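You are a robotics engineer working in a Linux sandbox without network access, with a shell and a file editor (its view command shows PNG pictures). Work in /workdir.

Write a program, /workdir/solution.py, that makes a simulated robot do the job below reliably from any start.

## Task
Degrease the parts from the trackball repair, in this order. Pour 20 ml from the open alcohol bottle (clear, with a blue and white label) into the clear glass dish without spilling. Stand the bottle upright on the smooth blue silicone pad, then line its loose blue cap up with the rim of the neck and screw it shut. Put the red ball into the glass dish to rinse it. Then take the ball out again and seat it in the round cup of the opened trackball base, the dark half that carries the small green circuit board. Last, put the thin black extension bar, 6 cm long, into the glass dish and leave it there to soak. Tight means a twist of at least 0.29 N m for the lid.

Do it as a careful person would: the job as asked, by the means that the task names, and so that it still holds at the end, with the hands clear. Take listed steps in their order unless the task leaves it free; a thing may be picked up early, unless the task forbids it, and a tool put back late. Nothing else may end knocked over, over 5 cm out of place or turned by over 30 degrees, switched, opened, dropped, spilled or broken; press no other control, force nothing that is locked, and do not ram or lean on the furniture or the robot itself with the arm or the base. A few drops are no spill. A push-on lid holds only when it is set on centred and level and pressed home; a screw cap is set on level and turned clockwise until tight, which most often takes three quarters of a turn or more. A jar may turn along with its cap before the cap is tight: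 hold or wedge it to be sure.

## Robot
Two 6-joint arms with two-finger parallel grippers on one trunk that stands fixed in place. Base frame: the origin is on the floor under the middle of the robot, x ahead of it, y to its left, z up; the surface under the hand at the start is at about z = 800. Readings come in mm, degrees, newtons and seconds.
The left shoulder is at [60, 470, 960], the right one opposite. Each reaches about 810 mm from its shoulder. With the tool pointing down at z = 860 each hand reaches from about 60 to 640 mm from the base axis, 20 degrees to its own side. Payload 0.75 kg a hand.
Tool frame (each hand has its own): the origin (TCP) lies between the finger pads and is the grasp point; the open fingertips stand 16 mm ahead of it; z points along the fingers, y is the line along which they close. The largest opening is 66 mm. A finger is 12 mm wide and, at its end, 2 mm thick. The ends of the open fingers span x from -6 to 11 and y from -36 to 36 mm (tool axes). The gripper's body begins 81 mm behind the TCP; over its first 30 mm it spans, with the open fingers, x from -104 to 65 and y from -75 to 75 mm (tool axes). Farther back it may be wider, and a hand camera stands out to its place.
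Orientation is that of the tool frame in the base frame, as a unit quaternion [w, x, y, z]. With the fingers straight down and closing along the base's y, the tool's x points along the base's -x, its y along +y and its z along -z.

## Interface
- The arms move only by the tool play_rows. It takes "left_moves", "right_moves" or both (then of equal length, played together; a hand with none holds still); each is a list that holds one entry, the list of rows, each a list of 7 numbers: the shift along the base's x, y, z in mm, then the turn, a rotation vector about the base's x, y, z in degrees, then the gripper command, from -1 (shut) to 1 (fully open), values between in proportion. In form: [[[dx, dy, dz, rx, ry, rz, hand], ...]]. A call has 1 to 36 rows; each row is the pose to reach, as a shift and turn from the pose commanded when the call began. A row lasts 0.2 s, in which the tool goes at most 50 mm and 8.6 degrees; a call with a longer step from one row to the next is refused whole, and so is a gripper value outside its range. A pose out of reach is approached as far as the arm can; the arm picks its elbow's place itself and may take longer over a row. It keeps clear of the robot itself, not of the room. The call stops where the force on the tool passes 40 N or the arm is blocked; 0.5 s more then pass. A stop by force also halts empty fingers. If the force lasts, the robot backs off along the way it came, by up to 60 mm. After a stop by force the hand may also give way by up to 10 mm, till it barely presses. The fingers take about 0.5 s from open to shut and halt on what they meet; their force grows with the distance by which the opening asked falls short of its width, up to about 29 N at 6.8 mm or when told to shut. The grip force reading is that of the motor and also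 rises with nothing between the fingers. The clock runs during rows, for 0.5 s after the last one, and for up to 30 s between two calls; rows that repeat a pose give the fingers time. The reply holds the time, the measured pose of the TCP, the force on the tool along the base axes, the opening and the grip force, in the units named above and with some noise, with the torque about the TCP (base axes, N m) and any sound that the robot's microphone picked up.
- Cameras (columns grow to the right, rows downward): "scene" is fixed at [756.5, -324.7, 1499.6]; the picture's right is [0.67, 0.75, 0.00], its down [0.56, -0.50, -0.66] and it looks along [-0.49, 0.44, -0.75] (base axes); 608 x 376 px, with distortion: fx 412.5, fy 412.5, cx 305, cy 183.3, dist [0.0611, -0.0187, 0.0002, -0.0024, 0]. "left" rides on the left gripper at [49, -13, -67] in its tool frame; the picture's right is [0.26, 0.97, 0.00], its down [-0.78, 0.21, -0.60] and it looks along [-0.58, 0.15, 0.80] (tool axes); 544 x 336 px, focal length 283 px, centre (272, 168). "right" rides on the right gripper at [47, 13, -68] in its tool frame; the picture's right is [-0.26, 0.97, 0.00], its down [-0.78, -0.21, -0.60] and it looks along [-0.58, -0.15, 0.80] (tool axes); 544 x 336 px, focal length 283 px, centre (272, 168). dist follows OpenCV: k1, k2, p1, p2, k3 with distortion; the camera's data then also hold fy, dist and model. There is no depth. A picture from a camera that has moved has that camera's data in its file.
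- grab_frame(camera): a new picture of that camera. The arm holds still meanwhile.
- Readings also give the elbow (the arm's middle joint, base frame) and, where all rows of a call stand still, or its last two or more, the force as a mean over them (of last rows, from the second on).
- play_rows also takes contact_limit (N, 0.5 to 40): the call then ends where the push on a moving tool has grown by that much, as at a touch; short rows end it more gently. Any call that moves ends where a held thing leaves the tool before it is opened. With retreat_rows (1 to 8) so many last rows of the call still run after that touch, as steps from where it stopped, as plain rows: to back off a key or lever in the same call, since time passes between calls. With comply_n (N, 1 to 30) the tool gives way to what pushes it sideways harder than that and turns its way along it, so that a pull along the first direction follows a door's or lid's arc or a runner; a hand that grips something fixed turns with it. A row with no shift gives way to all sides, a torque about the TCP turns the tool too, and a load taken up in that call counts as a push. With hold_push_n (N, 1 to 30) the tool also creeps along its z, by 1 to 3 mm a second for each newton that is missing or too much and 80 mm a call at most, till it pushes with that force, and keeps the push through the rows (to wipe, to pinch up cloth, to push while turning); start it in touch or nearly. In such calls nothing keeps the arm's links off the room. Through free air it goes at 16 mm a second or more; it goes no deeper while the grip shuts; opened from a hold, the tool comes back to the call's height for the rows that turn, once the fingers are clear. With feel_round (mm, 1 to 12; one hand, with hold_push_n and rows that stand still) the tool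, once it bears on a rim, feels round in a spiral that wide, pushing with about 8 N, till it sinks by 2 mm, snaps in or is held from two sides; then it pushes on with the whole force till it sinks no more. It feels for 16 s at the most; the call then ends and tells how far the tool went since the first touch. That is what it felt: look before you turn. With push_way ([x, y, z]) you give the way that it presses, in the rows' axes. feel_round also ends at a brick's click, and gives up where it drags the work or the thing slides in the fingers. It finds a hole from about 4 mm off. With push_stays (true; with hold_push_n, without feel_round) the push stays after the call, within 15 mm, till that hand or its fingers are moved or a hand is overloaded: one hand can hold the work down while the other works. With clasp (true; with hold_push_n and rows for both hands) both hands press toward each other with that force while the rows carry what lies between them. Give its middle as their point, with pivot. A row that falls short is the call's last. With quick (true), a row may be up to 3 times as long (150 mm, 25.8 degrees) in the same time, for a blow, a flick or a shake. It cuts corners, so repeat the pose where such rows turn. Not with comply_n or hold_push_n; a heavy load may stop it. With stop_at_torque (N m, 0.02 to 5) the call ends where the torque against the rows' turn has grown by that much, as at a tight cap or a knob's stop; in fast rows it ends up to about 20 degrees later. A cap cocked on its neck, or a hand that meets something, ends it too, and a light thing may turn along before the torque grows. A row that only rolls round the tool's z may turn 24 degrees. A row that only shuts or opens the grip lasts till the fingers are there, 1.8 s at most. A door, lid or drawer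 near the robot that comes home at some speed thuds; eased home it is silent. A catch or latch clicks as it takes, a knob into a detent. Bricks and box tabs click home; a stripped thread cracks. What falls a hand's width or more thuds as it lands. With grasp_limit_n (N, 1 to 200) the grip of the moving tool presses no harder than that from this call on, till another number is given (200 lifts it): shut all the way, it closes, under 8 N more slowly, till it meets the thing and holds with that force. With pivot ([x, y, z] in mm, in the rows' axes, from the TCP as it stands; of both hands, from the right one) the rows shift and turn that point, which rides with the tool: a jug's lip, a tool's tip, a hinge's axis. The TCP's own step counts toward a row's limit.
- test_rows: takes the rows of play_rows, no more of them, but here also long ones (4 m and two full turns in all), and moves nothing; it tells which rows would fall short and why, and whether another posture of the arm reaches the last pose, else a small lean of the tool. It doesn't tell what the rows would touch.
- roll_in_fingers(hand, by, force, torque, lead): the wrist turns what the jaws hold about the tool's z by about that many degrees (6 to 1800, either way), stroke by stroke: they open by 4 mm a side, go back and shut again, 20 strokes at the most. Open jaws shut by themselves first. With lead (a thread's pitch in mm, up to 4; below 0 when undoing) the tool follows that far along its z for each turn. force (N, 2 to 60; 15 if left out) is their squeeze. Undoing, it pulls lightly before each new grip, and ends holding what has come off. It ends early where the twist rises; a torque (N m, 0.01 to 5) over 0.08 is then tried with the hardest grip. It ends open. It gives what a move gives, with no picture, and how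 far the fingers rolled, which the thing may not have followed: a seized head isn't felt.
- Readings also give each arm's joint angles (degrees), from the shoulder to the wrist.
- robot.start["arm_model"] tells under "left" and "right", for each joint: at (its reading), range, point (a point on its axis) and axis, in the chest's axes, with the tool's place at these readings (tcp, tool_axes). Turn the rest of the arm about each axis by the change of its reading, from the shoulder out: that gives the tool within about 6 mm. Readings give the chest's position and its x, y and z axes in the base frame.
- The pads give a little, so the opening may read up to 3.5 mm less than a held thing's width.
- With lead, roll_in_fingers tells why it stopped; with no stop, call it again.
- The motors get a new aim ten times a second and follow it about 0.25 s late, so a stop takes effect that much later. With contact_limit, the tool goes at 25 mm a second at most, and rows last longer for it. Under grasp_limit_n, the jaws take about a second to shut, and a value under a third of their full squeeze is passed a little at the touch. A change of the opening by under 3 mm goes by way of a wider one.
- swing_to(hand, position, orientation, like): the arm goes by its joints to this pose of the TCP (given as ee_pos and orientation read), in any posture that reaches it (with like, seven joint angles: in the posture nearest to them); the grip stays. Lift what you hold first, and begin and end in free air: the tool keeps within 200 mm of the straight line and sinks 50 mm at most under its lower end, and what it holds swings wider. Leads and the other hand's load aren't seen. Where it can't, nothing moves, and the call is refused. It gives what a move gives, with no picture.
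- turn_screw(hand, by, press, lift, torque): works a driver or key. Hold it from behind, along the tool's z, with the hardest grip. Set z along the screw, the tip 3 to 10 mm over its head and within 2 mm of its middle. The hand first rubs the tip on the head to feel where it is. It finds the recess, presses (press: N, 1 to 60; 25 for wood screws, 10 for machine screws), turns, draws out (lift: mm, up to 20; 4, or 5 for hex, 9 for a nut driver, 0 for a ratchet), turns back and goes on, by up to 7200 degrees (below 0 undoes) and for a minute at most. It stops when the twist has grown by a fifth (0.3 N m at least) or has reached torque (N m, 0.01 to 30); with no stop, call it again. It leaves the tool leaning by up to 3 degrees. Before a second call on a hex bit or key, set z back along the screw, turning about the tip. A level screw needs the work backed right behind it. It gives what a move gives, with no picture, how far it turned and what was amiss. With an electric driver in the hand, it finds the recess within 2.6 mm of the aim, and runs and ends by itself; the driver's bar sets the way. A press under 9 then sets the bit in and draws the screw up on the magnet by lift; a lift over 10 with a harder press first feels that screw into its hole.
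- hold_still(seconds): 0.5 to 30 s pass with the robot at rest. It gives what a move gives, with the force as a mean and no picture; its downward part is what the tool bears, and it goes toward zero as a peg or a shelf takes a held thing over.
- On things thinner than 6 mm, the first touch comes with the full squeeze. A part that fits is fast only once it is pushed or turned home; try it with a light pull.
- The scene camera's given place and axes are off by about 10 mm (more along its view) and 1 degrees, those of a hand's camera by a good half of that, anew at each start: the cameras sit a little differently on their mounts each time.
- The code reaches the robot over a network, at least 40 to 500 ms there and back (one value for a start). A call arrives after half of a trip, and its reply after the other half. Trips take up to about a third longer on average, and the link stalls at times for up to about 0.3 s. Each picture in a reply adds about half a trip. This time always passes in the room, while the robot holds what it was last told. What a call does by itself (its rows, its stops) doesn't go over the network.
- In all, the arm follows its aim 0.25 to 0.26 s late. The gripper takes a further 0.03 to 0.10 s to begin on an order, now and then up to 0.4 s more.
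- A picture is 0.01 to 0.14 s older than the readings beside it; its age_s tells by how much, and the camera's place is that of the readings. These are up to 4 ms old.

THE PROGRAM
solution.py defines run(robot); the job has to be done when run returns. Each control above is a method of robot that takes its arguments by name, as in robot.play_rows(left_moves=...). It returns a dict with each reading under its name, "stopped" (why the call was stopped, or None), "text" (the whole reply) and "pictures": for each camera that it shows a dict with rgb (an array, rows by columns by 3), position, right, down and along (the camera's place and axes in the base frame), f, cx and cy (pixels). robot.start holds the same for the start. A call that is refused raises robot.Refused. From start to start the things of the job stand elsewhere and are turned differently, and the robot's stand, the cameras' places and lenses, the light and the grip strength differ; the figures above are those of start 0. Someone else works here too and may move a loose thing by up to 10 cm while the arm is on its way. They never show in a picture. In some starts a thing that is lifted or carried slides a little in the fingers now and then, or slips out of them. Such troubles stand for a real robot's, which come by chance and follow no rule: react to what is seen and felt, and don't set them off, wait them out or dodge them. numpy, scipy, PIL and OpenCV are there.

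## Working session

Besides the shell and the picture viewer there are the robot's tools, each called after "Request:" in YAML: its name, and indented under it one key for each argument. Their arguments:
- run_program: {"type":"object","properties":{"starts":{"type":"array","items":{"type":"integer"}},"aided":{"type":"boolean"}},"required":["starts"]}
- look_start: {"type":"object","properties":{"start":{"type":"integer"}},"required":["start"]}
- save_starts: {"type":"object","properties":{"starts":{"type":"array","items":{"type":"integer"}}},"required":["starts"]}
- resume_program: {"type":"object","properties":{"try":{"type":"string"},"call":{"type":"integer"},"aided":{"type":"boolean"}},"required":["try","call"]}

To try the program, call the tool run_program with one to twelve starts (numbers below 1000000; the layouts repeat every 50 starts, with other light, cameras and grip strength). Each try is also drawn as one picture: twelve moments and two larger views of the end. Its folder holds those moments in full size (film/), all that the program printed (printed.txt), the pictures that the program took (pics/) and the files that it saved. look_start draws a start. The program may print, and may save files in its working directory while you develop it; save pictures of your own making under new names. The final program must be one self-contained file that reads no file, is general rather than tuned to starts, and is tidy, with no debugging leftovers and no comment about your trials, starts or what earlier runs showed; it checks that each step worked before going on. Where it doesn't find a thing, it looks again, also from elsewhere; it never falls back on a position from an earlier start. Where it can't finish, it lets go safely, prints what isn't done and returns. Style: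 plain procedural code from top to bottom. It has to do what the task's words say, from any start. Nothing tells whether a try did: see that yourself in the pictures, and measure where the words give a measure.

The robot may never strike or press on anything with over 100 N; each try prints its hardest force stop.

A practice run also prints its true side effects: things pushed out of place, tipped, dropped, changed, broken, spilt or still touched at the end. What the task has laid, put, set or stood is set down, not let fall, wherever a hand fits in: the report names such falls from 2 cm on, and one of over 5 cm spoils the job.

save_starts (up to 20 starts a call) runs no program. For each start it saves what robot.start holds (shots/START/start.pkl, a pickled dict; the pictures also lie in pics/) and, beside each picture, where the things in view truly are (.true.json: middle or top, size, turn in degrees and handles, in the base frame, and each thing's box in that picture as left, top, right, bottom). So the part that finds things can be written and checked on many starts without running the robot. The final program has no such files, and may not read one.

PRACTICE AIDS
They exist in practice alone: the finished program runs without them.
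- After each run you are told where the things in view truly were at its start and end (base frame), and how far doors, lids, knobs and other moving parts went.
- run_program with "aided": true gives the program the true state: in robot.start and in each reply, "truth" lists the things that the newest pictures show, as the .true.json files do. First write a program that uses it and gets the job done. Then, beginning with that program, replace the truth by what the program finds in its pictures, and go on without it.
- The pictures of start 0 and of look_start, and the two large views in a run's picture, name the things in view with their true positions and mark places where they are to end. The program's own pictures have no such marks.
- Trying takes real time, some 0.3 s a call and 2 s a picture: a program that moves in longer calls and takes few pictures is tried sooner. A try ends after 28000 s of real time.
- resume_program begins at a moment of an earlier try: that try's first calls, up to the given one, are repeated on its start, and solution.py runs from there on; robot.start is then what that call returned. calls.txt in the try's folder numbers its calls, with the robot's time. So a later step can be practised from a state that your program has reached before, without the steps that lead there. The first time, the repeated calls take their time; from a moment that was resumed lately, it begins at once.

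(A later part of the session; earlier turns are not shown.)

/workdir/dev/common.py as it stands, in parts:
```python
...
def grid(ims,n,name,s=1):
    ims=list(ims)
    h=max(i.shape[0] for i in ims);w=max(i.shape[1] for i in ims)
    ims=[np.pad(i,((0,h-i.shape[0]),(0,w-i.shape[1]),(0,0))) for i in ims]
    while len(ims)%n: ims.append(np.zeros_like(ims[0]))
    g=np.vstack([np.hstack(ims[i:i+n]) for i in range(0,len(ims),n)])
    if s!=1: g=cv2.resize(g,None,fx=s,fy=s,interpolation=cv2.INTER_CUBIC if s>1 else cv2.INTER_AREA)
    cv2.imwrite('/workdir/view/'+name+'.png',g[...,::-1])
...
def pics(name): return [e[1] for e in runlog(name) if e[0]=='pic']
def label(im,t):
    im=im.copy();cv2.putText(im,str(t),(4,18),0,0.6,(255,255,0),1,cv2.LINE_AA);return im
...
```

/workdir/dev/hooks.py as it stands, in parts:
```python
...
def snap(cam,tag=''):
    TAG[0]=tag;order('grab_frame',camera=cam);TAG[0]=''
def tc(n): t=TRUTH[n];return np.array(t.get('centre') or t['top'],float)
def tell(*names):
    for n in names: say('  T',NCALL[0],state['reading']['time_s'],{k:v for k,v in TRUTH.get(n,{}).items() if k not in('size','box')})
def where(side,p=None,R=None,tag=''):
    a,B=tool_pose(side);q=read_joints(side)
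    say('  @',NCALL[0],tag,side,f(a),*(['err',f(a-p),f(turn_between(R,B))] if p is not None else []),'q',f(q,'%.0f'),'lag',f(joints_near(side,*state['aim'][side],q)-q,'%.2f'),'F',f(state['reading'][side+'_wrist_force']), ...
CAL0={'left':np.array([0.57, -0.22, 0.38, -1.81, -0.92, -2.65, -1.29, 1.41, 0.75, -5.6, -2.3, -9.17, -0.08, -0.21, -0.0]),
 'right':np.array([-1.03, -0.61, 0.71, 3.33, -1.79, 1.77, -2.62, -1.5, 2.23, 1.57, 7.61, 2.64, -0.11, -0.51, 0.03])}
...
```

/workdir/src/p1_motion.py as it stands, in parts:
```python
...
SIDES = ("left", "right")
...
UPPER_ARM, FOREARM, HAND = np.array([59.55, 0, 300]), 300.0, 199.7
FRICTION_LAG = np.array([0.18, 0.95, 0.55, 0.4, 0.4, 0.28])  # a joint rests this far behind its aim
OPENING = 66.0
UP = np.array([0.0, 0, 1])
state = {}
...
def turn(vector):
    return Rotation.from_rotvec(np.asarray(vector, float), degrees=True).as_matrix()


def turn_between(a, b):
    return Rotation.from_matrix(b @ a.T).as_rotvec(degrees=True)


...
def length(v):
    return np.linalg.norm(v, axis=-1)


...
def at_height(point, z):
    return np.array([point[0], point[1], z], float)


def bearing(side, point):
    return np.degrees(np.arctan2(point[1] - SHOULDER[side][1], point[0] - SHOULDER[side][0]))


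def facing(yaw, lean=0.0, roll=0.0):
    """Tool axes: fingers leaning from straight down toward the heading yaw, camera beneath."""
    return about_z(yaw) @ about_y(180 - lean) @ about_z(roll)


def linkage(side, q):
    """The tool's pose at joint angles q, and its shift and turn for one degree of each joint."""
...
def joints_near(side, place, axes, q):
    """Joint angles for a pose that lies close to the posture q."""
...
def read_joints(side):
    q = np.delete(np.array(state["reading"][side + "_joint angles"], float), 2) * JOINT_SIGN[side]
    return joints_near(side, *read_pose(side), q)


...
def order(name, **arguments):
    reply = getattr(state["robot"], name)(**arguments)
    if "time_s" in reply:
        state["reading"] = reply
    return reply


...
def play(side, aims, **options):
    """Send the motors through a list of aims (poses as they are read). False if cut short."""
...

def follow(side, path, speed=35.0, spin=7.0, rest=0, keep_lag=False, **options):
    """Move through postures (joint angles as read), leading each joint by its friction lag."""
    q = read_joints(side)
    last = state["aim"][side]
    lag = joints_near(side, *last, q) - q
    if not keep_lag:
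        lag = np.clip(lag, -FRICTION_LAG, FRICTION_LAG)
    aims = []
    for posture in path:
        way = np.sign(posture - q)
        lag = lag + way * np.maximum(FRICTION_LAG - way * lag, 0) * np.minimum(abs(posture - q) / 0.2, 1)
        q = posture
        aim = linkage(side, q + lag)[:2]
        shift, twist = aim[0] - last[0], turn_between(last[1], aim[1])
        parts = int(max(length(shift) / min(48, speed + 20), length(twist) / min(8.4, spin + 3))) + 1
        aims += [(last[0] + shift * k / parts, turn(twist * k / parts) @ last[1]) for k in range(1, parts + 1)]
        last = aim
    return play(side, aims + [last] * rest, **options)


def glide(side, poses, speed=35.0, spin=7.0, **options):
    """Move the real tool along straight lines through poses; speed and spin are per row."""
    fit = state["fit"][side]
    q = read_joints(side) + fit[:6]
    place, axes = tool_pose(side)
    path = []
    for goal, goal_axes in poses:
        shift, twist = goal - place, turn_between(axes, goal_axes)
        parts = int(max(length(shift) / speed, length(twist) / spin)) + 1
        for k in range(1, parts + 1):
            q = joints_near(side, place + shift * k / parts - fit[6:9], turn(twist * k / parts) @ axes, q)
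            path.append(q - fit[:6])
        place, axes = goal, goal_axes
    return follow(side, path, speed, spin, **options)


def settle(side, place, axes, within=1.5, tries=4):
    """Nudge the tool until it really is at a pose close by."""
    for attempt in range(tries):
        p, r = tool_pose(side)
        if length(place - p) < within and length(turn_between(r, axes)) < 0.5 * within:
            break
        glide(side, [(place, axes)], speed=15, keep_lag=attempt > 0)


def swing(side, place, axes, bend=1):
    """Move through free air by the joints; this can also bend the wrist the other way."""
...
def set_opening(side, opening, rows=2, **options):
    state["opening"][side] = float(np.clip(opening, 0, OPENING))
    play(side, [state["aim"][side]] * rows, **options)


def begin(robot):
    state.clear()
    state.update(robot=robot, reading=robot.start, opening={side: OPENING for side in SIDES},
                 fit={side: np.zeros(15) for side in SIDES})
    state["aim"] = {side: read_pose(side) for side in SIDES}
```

View /workdir/view/a.png

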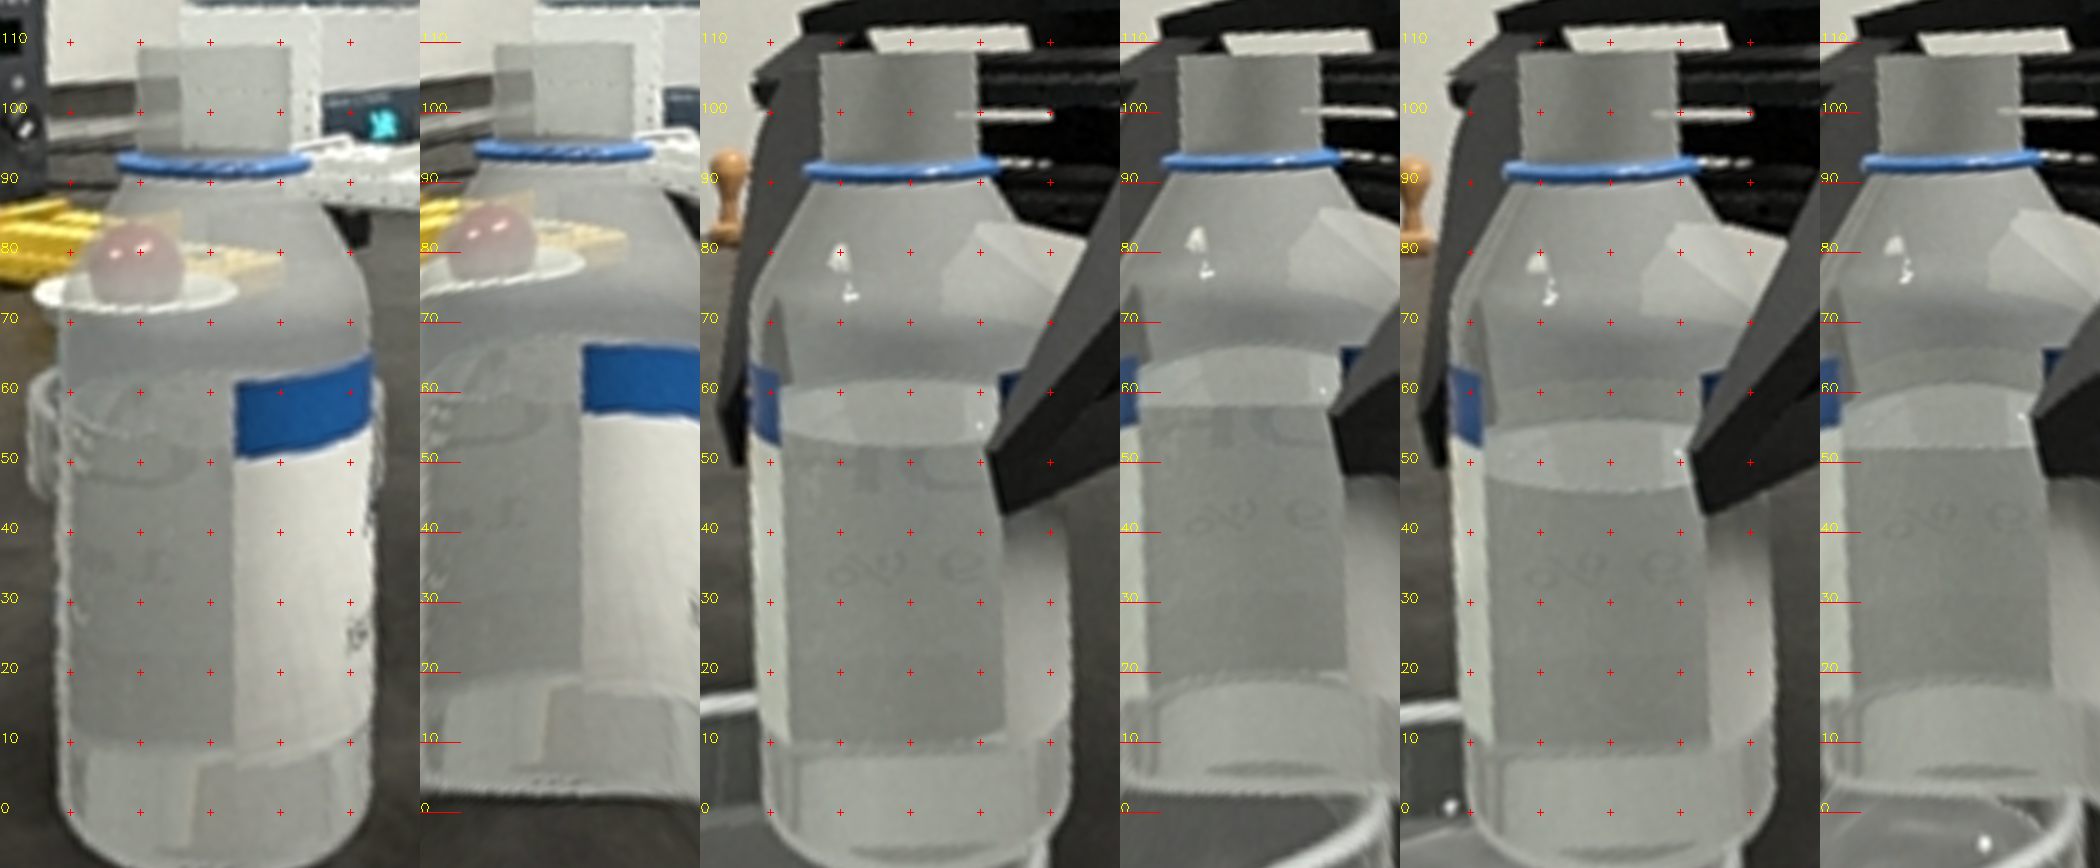

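View /workdir/view/b.png

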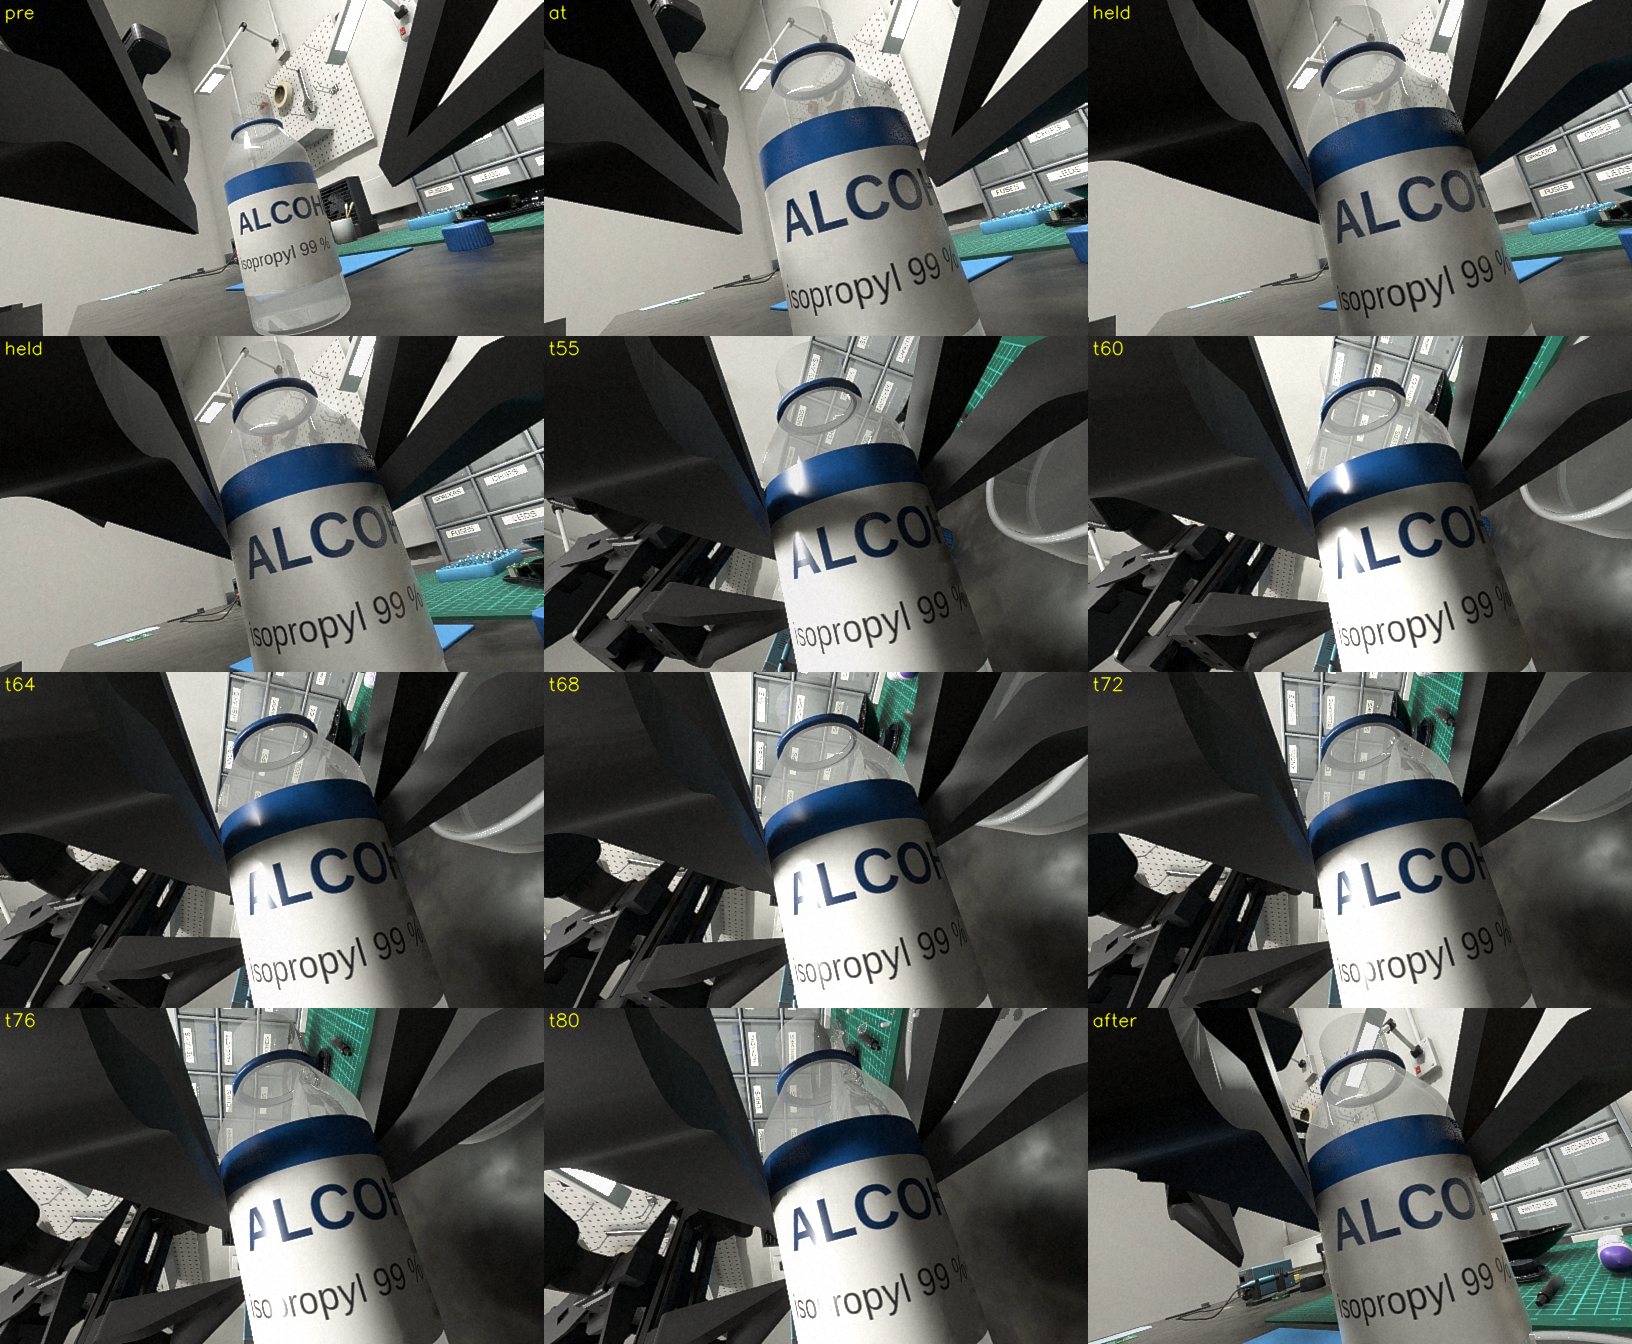

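```bash
cd /workdir/dev; cat > vol.py <<'EOF'
import numpy as np
def V(t,head=0,wall=1.0,floor=1.5):
    h=np.arange(floor,108,.1);r=np.interp(h,[0,70,75,80,90,93,108],[22,22,21,18.5,13,11.2,11.2])-wall
    t=np.radians(t);z0=108*np.cos(t)-r[-1]*np.sin(t)+head
    x=np.clip((z0-h*np.cos(t))/np.sin(t)/r,-1,1)
    return (r*r*(np.arccos(-x)+x*np.sqrt(1-x*x))).sum()*.1/1000
if __name__=='__main__':
    for t in range(70,92,2): print(t,[round(V(t,h),1) for h in (0,1,2,3)])
    print(np.pi*21**2*55.5/1000)
EOF
python3 vol.py
```

```text
70 [np.float64(94.7), np.float64(97.2), np.float64(99.6), np.float64(102.0)]
72 [np.float64(89.9), np.float64(92.7), np.float64(95.5), np.float64(98.2)]
74 [np.float64(83.9), np.float64(87.2), np.float64(90.3), np.float64(93.4)]
76 [np.float64(76.7), np.float64(80.3), np.float64(83.8), np.float64(87.3)]
78 [np.float64(69.0), np.float64(72.7), np.float64(76.4), np.float64(80.1)]
80 [np.float64(61.1), np.float64(64.8), np.float64(68.6), np.float64(72.4)]
82 [np.float64(53.0), np.float64(56.7), np.float64(60.5), np.float64(64.4)]
84 [np.float64(45.0), np.float64(48.7), np.float64(52.4), np.float64(56.2)]
86 [np.float64(37.1), np.float64(40.7), np.float64(44.4), np.float64(48.2)]
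88 [np.float64(29.5), np.float64(32.9), np.float64(36.5), np.float64(40.2)]
90 [np.float64(22.3), np.float64(25.5), np.float64(28.9), np.float64(32.5)]
76.89205099293697
```

```bash
cd /workdir/src; python3 - <<'EOF'
s=open('p1_motion.py').read()
s=s.replace('''FRICTION_LAG = np.array([0.18, 0.95, 0.55, 0.4, 0.4, 0.28])  # a joint rests this far behind its aim
''','''# How far a joint's aim must lead to move it down (first row) or up (second row) its range.
FRICTION_LAG = np.array([[-0.2, -2.1, -0.7, -0.4, -0.5, -0.3], [0.2, 0.2, 0.5, 0.4, 0.3, 0.3]])
''')
a=s.index('def follow(');b=s.index('def glide(')
s=s[:a]+'''def learn_friction(side, start, way, run_up):
    """Update the friction lags from joints that were moved one way, freely, until they stopped."""
    q = read_joints(side)
    lag = joints_near(side, *state["aim"][side], q) - q
    for joint in np.flatnonzero(run_up > 0.3):
        row = int(way[joint] > 0)
        change = lag[joint] - state["lag"][side][row, joint]
        if way[joint] * change > 0 or way[joint] * (q - start)[joint] > 0.2 or run_up[joint] > 3:
            state["lag"][side][row, joint] += 0.6 * change
    state["lag"][side] = np.clip(state["lag"][side], FRICTION_LAG - LAG_RANGE, FRICTION_LAG + LAG_RANGE)


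def follow(side, path, speed=35.0, spin=7.0, rest=1, free=True, **options):
    """Move through postures (joint angles as read), leading each joint by its friction lag."""
    q = start = read_joints(side)
    last = state["aim"][side]
    low, high = state["lag"][side]
    lag = np.clip(joints_near(side, *last, q) - q, low, high)
    way, run_up, aims = np.zeros(6), np.zeros(6), []
    for posture in path:
        step = posture - q
        run_up = np.where(np.sign(step) == way, run_up, 0) + abs(step)
        way, q = np.sign(step), posture
        lag += (np.where(step > 0, high, low) - lag) * np.minimum(abs(step) / 0.15, 1)
        aim = linkage(side, q + lag)[:2]
        shift, twist = aim[0] - last[0], turn_between(last[1], aim[1])
        parts = int(max(length(shift) / min(48, speed + 20), length(twist) / min(8.4, spin + 3))) + 1
        aims += [(last[0] + shift * k / parts, turn(twist * k / parts) @ last[1]) for k in range(1, parts + 1)]
        last = aim
    done = play(side, aims + [last] * rest, **options)
    if done and free:
        learn_friction(side, start, way, run_up)
    return done


'''+s[b:]
s=s.replace('OPENING = 66.0','LAG_RANGE = np.array([0.3, 1.6, 0.8, 0.6, 0.6, 0.4])\nOPENING = 66.0')
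s=s.replace('speed=15, keep_lag=attempt > 0)','speed=15)').replace('for attempt in range(tries):\n        p, r','for _ in range(tries):\n        p, r')
s=s.replace('fit={side: np.zeros(15) for side in SIDES})','fit={side: np.zeros(15) for side in SIDES}, lag={side: FRICTION_LAG.copy() for side in SIDES})')
open('p1_motion.py','w').write(s)
EOF
cd ../dev; cat >> hooks.py <<'EOF'
def go(side,p,R,speed=35,spin=7,n=0,tag='',**kw):
    p=np.array(p,float);glide(side,[(p,R)],speed,spin,**kw);where(side,p,R,tag)
    if n: settle(side,p,R,n);where(side,p,R,'  settled')
EOF
cat > e4.py <<'EOF'
def exp(robot):
    state['fit']=CAL0
    b=tc('alcohol bottle');d=tc('glass dish');c=tc('lid')
    a=bearing('left',c);R=facing(a,15);g=at_height(c,809)-R[:,2]*10
    swing('left',g+[0,0,70]-20*R[:,2],R);snap('left','cap');set_opening('left',46)
    go('left',g-25*R[:,2],R,n=1.5);snap('left','cap')
    go('left',g,R,8,n=1.2);snap('left','cap');set_opening('left',0);where('left',g,R);snap('left','cap');tell('lid')
    go('left',g+[0,0,25],R,15);snap('left','cap');tell('lid')
    s=np.array([455,195,812.]);R2=facing(bearing('left',s),15);g2=s-R2[:,2]*10
    go('left',g2+[0,0,20],R2);go('left',g2-[0,0,3],R2,6,free=False);tell('lid');set_opening('left',46);tell('lid')
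    go('left',g2+[0,0,40],R2);snap('left','cap');c=tc('lid');R3=facing(bearing('left',c),0);g3=at_height(c,822)
    go('left',g3+[0,0,25],R3,n=1.5);go('left',g3,R3,8,n=1.2);set_opening('left',0);where('left',g3,R3);snap('left','cap');tell('lid')
    go('left',g3+[0,0,130],R3,25);snap('left','cap');tell('lid')
    R=facing(bearing('right',b),73);g=at_height(b,863)
    swing('right',g-70*R[:,2]+[0,0,30],R,-1)
    go('right',at_height(g-60*R[:,2],868),R,n=2);go('right',g,R,12,n=1.5);set_opening('right',0);where('right',g,R);snap('right','held');tell('alcohol bottle')
    go('right',g+[0,0,25],R,15)
    s=np.array([395,112,866.]);R=facing(bearing('right',s),73)
    go('right',s+[0,0,20],R,20,n=1.5);go('right',s-[0,0,2],R,5,free=False);snap('right','stood');tell('alcohol bottle')
    b=tc('alcohol bottle');R=facing(bearing('left',b),0)
    go('left',at_height(b,965),R);snap('left','over');snap('right','over')
    go('left',at_height(b,940),R,8,n=0.8);snap('left','over');snap('right','over');snap('scene');tell('lid','alcohol bottle')
    for z in (932,926,921,916,912):
        go('left',at_height(b,z),R,4,free=False);tell('lid')
    snap('left','on');snap('right','on');snap('scene');tell('lid','alcohol bottle')
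    r=order('roll_in_fingers',hand='left',by=720,force=25,torque=0.4,lead=3);where('left');tell('lid','alcohol bottle')
    snap('left','end');snap('right','end');snap('scene')
EOF
cat ../src/p1_motion.py hooks.py e4.py > ../solution.py
cat > out.sh <<'EOF'
#!/bin/bash
R=${1:-$(ls /workdir/runs|tail -1)}
cat /workdir/runs/$R/out.txt | sed "s/'name': //; s/'centre': //; s/\.0\b//g; s/'foot_top_z': //" | cut -c1-${W:-330}
EOF
chmod +x out.sh
```

```text
(no output)
```

Request:
run_program:
  starts: [0]
  aided: true

```text
start 0: the program ran to its end; ended at 104 s after 72 calls; force stops 0; side effects: alcohol is still touched; picture: runs/008_start0/film.png
truly, at the start (base frame, mm): alcohol bottle middle [317.0, 31.0, 854.0], turned 1.0 degrees; glass dish middle [400.0, -87.0, 811.0], turned -70.0 degrees; blue silicone pad top [420.0, 150.0, 803.0], turned -90.0 degrees; red trackball ball middle [500.0, -190.0, 824.0], turned -90.0 degrees; trackball's ball cup top [591.0, 45.0, 807.0], turned -90.0 degrees; black extension bar middle [558.0, -50.0, 807.0], turned -90.0 degrees; blue silicone pad middle [420.0, 150.0, 801.0], turned -90.0 degrees; small white dish middle [500.0, -190.0, 810.0], turned -90.0 degrees; battery test button middle [512.0, -250.0, 819.0], slid to -0.0 (shut 0.0, open 2.0); lid middle [460.0, 20.0, 808.0], turned -90.0 degrees; battery tester middle [550.0, -250.0, 816.0], turned -90.0 degrees; cooling fan rotor middle [560.0, -390.0, 810.0], turned to -0.0 degrees (shut 0.0, open 360.0); small cooling fan middle [560.0, -390.0, 809.0], turned -90.0 degrees; grey and purple screwdriver middle [645.0, -84.0, 814.0], turned 97.0 degrees; trackball base middle [614.0, 29.0, 814.0], turned -90.0 degrees; steel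 screw dish middle [665.0, -285.0, 809.0], turned -90.0 degrees
truly, at the end (base frame, mm): alcohol bottle middle [395.0, 114.0, 857.0], turned -2.0 degrees; glass dish middle [400.0, -87.0, 811.0], turned -70.0 degrees; blue silicone pad top [423.0, 156.0, 803.0], turned -90.0 degrees; red trackball ball middle [500.0, -190.0, 824.0], turned -90.0 degrees; trackball's ball cup top [591.0, 45.0, 807.0], turned -90.0 degrees; black extension bar middle [558.0, -50.0, 807.0], turned -90.0 degrees; blue silicone pad middle [423.0, 156.0, 801.0], turned -90.0 degrees; trackball base middle [614.0, 29.0, 814.0], turned -90.0 degrees; green grid mat middle [651.0, 99.0, 801.0], turned -90.0 degrees; crocodile clip jaw middle [685.0, 147.0, 816.0], turned to -0.0 degrees (shut 0.0, open 24.0); small nut socket middle [685.0, 178.0, 815.0], turned -90.0 degrees; lid middle [703.0, 102.0, 817.0], turned 3.0 degrees; scroll wheel middle [702.0, 68.0, 821.0], turned to 0.0 degrees (shut 0.0, open 360.0); 3.2 mm cross screwdriver bit middle [702.0, 130.0, 815.0], turned -90.0 degrees; 1.9 mm cross screwdriver bit middle [702.0, 138.0, 815.0], turned -90.0 degrees; 2.7 mm cross screwdriver bit middle [702.0, 145.0, 815.0], turned -90.0 degrees
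truly, parts that move: battery test button slides from 0 (shut) to 2 (open) mm: -0 at the start, -0 to -0 on the way, -0 at the end; cooling fan rotor turns from 0 (shut) to 360 (open) degrees: -0 at the start, -0 to -0 on the way, -0 at the end; scroll wheel turns from 0 (shut) to 360 (open) degrees: 0 at the start, 0 to 0 on the way, 0 at the end; crocodile clip jaw turns from 0 (shut) to 24 (open) degrees: -0 at the start, -0 to -0 on the way, -0 at the end; button board screw turns from 0 (shut) to 360 (open) degrees: 360 at the start, 360 to 360 on the way, 360 at the end
```

```bash
cd /workdir/dev; R=$(ls ../runs|tail -1); ./out.sh | sed -E 's/ q \[[^]]*\]//'; python3 -c "
from common import *
P=pics('$R')
grid([label(p['rgb'][::-1,::-1] if p['cam']!='scene' else p['rgb'][20:356,30:574],p['tag']) for p in [P[i] for i in (1,4,7,10,12,13,15,16,17,18,19,20)]],3,'a')
"
```

```text
  @ 4  left [451.2 28.6 833.6] err [-2.8 1.9 -9.2] [0.8 0.6 -0.1] lag [0.23 -0.43 0.03 -0.22 -0.36 0.32] F [4 -4.9 4.9] gap 46
  @ 8   settled left [453.8 28 839.6] err [-0.2 1.2 -3.2] [0.1 0.1 -0.2] lag [0.06 -2.35 -0.13 0.17 -0.10 0.05] F [8.8 -9.4 -4.1] gap 46
  @ 10  left [460.3 21.7 819] err [2.1 -0.2 0.3] [0 -0.2 -0.2] lag [-0.16 -0.41 -0.51 0.14 -0.54 -0.55] F [-16.4 18.5 4.3] gap 46
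  @ 12   settled left [458.9 21.9 818.8] err [0.7 -0 0.1] [0 -0.1 -0] lag [-0.22 -2.29 0.31 0.09 0.23 0.17] F [11.5 -11.1 -3.2] gap 46
  @ 14  left [457.7 21.8 818.9] err [-0.6 -0.1 0.2] [0.2 -0 -0.1] lag [-0.10 -2.23 0.23 0.00 0.09 0.22] F [8.2 -9.4 0.3] gap 26.5
  T 15 16.1 {'lid', [460, 20, 808], 'yaw': -90, 'tilt': 0, [800, 816]}
  @ 16  left [457.5 22.6 836.6] err [-0.8 0.6 -7] [0.4 0.7 -0.1] lag [-0.01 -3.03 -0.42 0.03 0.07 -0.11] F [-2.6 2.2 -8.2] gap 26.5
  T 17 17.9 {'lid', [459, 20, 826], 'yaw': -90, 'tilt': 1, [818, 834]}
  @ 18  left [452.6 196 844.8] err [-0.3 -0.5 3.1] [-0.3 -0.7 0.1] lag [0.37 -2.06 -0.41 -0.67 0.17 0.62] F [13.3 -10.3 -4.5] gap 26.5
  @ 19  left [454.4 196.7 821.5] err [1.6 0.2 2.8] [-0.2 -0.3 0.1] lag [0.18 -0.03 -0.12 -0.34 -0.10 0.42] F [1.3 -2.2 8.6] gap 26.5
  T 19 22.4 {'lid', [457, 195, 811], 'yaw': -76, 'tilt': 1, [803, 819]}
  T 20 23.8 {'lid', [460, 199, 811], 'yaw': -77, 'tilt': 0, [803, 819]}
  @ 21  left [451.6 198 860.7] err [-1.3 1.5 -1] [-0.2 0.2 -0.2] lag [-0.13 -2.13 -1.07 0.27 0.45 -0.59] F [-2.3 0.1 -8.8] gap 46.4
  @ 23  left [460.6 202.1 847.2] err [1.6 3.1 0.2] [0.4 -0.2 0.3] lag [0.05 -0.27 -0.90 -0.04 0.26 -0.15] F [-15.9 9.2 0.4] gap 46.4
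  @ 24   settled left [459.9 197.9 847.1] err [0.9 -1.1 0.1] [-0 0.1 -0.1] lag [-0.19 -0.56 -0.37 -0.26 -0.17 0.27] F [-10.5 7.5 2.1] gap 46.4
  @ 25  left [460.4 197.3 823.6] err [1.4 -1.7 1.6] [-0 -0.1 -0.2] lag [-0.09 -0.46 0.48 -0.07 -0.53 -0.18] F [4.2 -2.3 5.1] gap 46.4
  @ 29   settled left [459.5 199.4 820.8] err [0.5 0.4 -1.2] [-0 -0.1 0] lag [0.08 -2.33 0.00 0.04 0.03 -0.25] F [13.7 -10.7 -3.7] gap 46.4
  @ 30  left [459.8 199.7 821.1] err [0.8 0.7 -0.9] [-0 -0.1 0.2] lag [0.03 -2.31 0.04 0.05 -0.03 -0.08] F [9 -6.6 0] gap 26.5
  T 31 36.4 {'lid', [459, 200, 812], 'yaw': -77, 'tilt': 0, [804, 820]}
  @ 32  left [457.9 201 950.4] err [-1.1 2 -1.6] [0.2 0.1 -0] lag [-0.17 -1.94 -1.63 -0.08 0.63 0.00] F [-1.7 1.1 -7.8] gap 26.5
  T 33 39.1 {'lid', [457, 201, 941], 'yaw': -77, 'tilt': 0, [933, 949]}
  @ 35  right [289.9 -18.7 865.8] err [-0.9 1.3 -2.2] [-0.3 -0 0.1] lag [-0.21 -0.16 -0.44 -0.59 -0.63 0.20] F [-4.6 -7.7 8.2] gap 65.9
  @ 37   settled right [291.8 -21.2 866.8] err [1 -1.1 -1.2] [-0.2 0.2 -0.1] lag [-0.02 -2.15 -0.60 0.47 0.06 -0.37] F [-0.9 -2.3 -9.6] gap 65.9
  @ 38  right [316.4 30.1 859.3] err [-0.6 -0.9 -3.7] [-0.4 0.1 -0.1] lag [0.10 -0.31 -0.68 0.22 0.25 -0.12] F [-4.2 -11.3 6.6] gap 65.9
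  @ 42   settled right [316.8 31.3 863.5] err [-0.2 0.3 0.5] [0.3 0.2 0] lag [0.08 -2.31 -0.64 0.37 -0.36 -0.28] F [-1.4 -1.7 -8.1] gap 65.9
  @ 43  right [317.1 31.5 864] err [0.1 0.5 1] [0.4 0.1 0.1] lag [0.10 -2.32 -0.60 0.38 -0.26 -0.19] F [0.4 0 -4.2] gap 40.6
  T 44 55.2 {'alcohol bottle', [315, 32, 855], 'yaw': 1, 'tilt': 1, [800, 909]}
  @ 45  right [315.4 27.8 880.5] err [-1.6 -3.2 -7.5] [-0.9 0.3 0] lag [0.13 -2.71 -0.08 0.14 0.40 -0.17] F [6.3 11.4 -13.2] gap 40.6
  @ 46  right [395.6 109.8 881.7] err [0.6 -2.2 -4.3] [-0.4 0.5 -0.2] lag [-0.07 -0.31 -0.91 0.04 0.10 -0.19] F [-8.4 -14.8 4.1] gap 40.6
  @ 47   settled right [395.1 113 885.8] err [0.1 1 -0.2] [-0.2 -0.4 0.2] lag [0.16 -2.31 -0.52 0.01 -0.67 0.05] F [-0.1 -4.5 -5.2] gap 40.6
  @ 48  right [395.5 112.2 866.6] err [0.5 0.2 2.6] [0.4 -0.1 -0.2] lag [0.11 -0.09 -0.73 -0.44 -0.35 0.58] F [-7.3 -14.5 8.6] gap 40.6
  T 49 62.8 {'alcohol bottle', [394, 112, 857], 'yaw': -2, 'tilt': 1, [803, 911]}
  @ 50  left [393.1 111.1 968] err [-0.9 -0.9 3] [-0.2 0.1 -0] lag [-0.13 -0.26 -0.99 0.02 0.11 0.01] F [-10.9 11.8 -4] gap 26.5
  @ 53  left [392.4 111.9 939.1] err [-1.6 -0.1 -0.9] [-0.3 -0 -0] lag [0.06 0.01 -0.53 0.27 0.40 0.05] F [2.3 -3.1 5.4] gap 26.5
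  @ 57   settled left [394 111.8 938.7] err [-0 -0.2 -1.3] [0.1 -0.1 -0.2] lag [-0.00 -2.15 -0.17 -0.23 0.35 -0.07] F [11.7 -12.9 0.5] gap 26.5
  T 60 72.7 {'lid', [393, 112, 929], 'yaw': -90, 'tilt': 0, [921, 937]}
  T 60 72.7 {'alcohol bottle', [394, 113, 857], 'yaw': -2, 'tilt': 1, [803, 911]}
  @ 61  left [394.1 111.1 934] err [0.1 -0.9 2] [-0.3 -0.1 0.1] lag [0.08 -0.12 0.03 -0.17 0.13 -0.00] F [8.2 -6.9 11.3] gap 26.5
  T 61 75.4 {'lid', [393, 111, 924], 'yaw': -90, 'tilt': 1, [916, 933]}
  @ 62  left [396 111.3 931.9] err [2 -0.7 5.9] [-0.8 -0.2 0.2] lag [-0.20 0.21 0.41 0.44 -0.07 -0.09] F [6.4 -4.8 13.3] gap 26.5
  T 62 77 {'lid', [395, 111, 922], 'yaw': -90, 'tilt': 1, [914, 930]}
  @ 63  left [396.9 110.8 931.2] err [2.9 -1.2 10.2] [-1.2 -0.5 0.2] lag [-0.50 0.60 0.59 0.62 -0.14 -0.46] F [9.9 -6.7 18.6] gap 26.5
  T 63 78.6 {'lid', [396, 111, 922], 'yaw': -90, 'tilt': 1, [913, 930]}
  @ 64  left [397.6 109.9 930.6] err [3.6 -2.1 14.6] [-1.8 -0.9 0.3] lag [-0.52 1.05 0.69 0.72 -0.03 -0.41] F [9.7 -7 20.9] gap 26.5
  T 64 80.5 {'lid', [397, 110, 921], 'yaw': -90, 'tilt': 2, [912, 930]}
  @ 65  left [398.1 109.4 930.2] err [4.1 -2.6 18.2] [-2.2 -1.2 0.5] lag [-0.54 1.47 0.70 0.75 0.06 -0.28] F [7.5 -3.7 23.4] gap 26.5
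  T 65 82.5 {'lid', [397, 109, 921], 'yaw': -90, 'tilt': 3, [912, 929]}
  T 68 82.5 {'lid', [397, 109, 920], 'yaw': -90, 'tilt': 3, [912, 929]}
  T 68 82.5 {'alcohol bottle', [395, 113, 857], 'yaw': -2, 'tilt': 0, [802, 911]}
  !! 69 roll_in_fingers the grip shut on nothing {'fingers rolled': 7, 'strokes': 1}
  @ 69  left [399.2 111.4 932.7] lag [-0.49 -0.44 4.40 -0.02 -4.71 -33.51] F [4.4 -4 1.8] gap 0
  T 69 102.1 {'lid', [703, 102, 817], 'yaw': 3, 'tilt': 90, [798, 836]}
  T 69 102.1 {'alcohol bottle', [395, 114, 857], 'yaw': -2, 'tilt': 0, [803, 911]}
```

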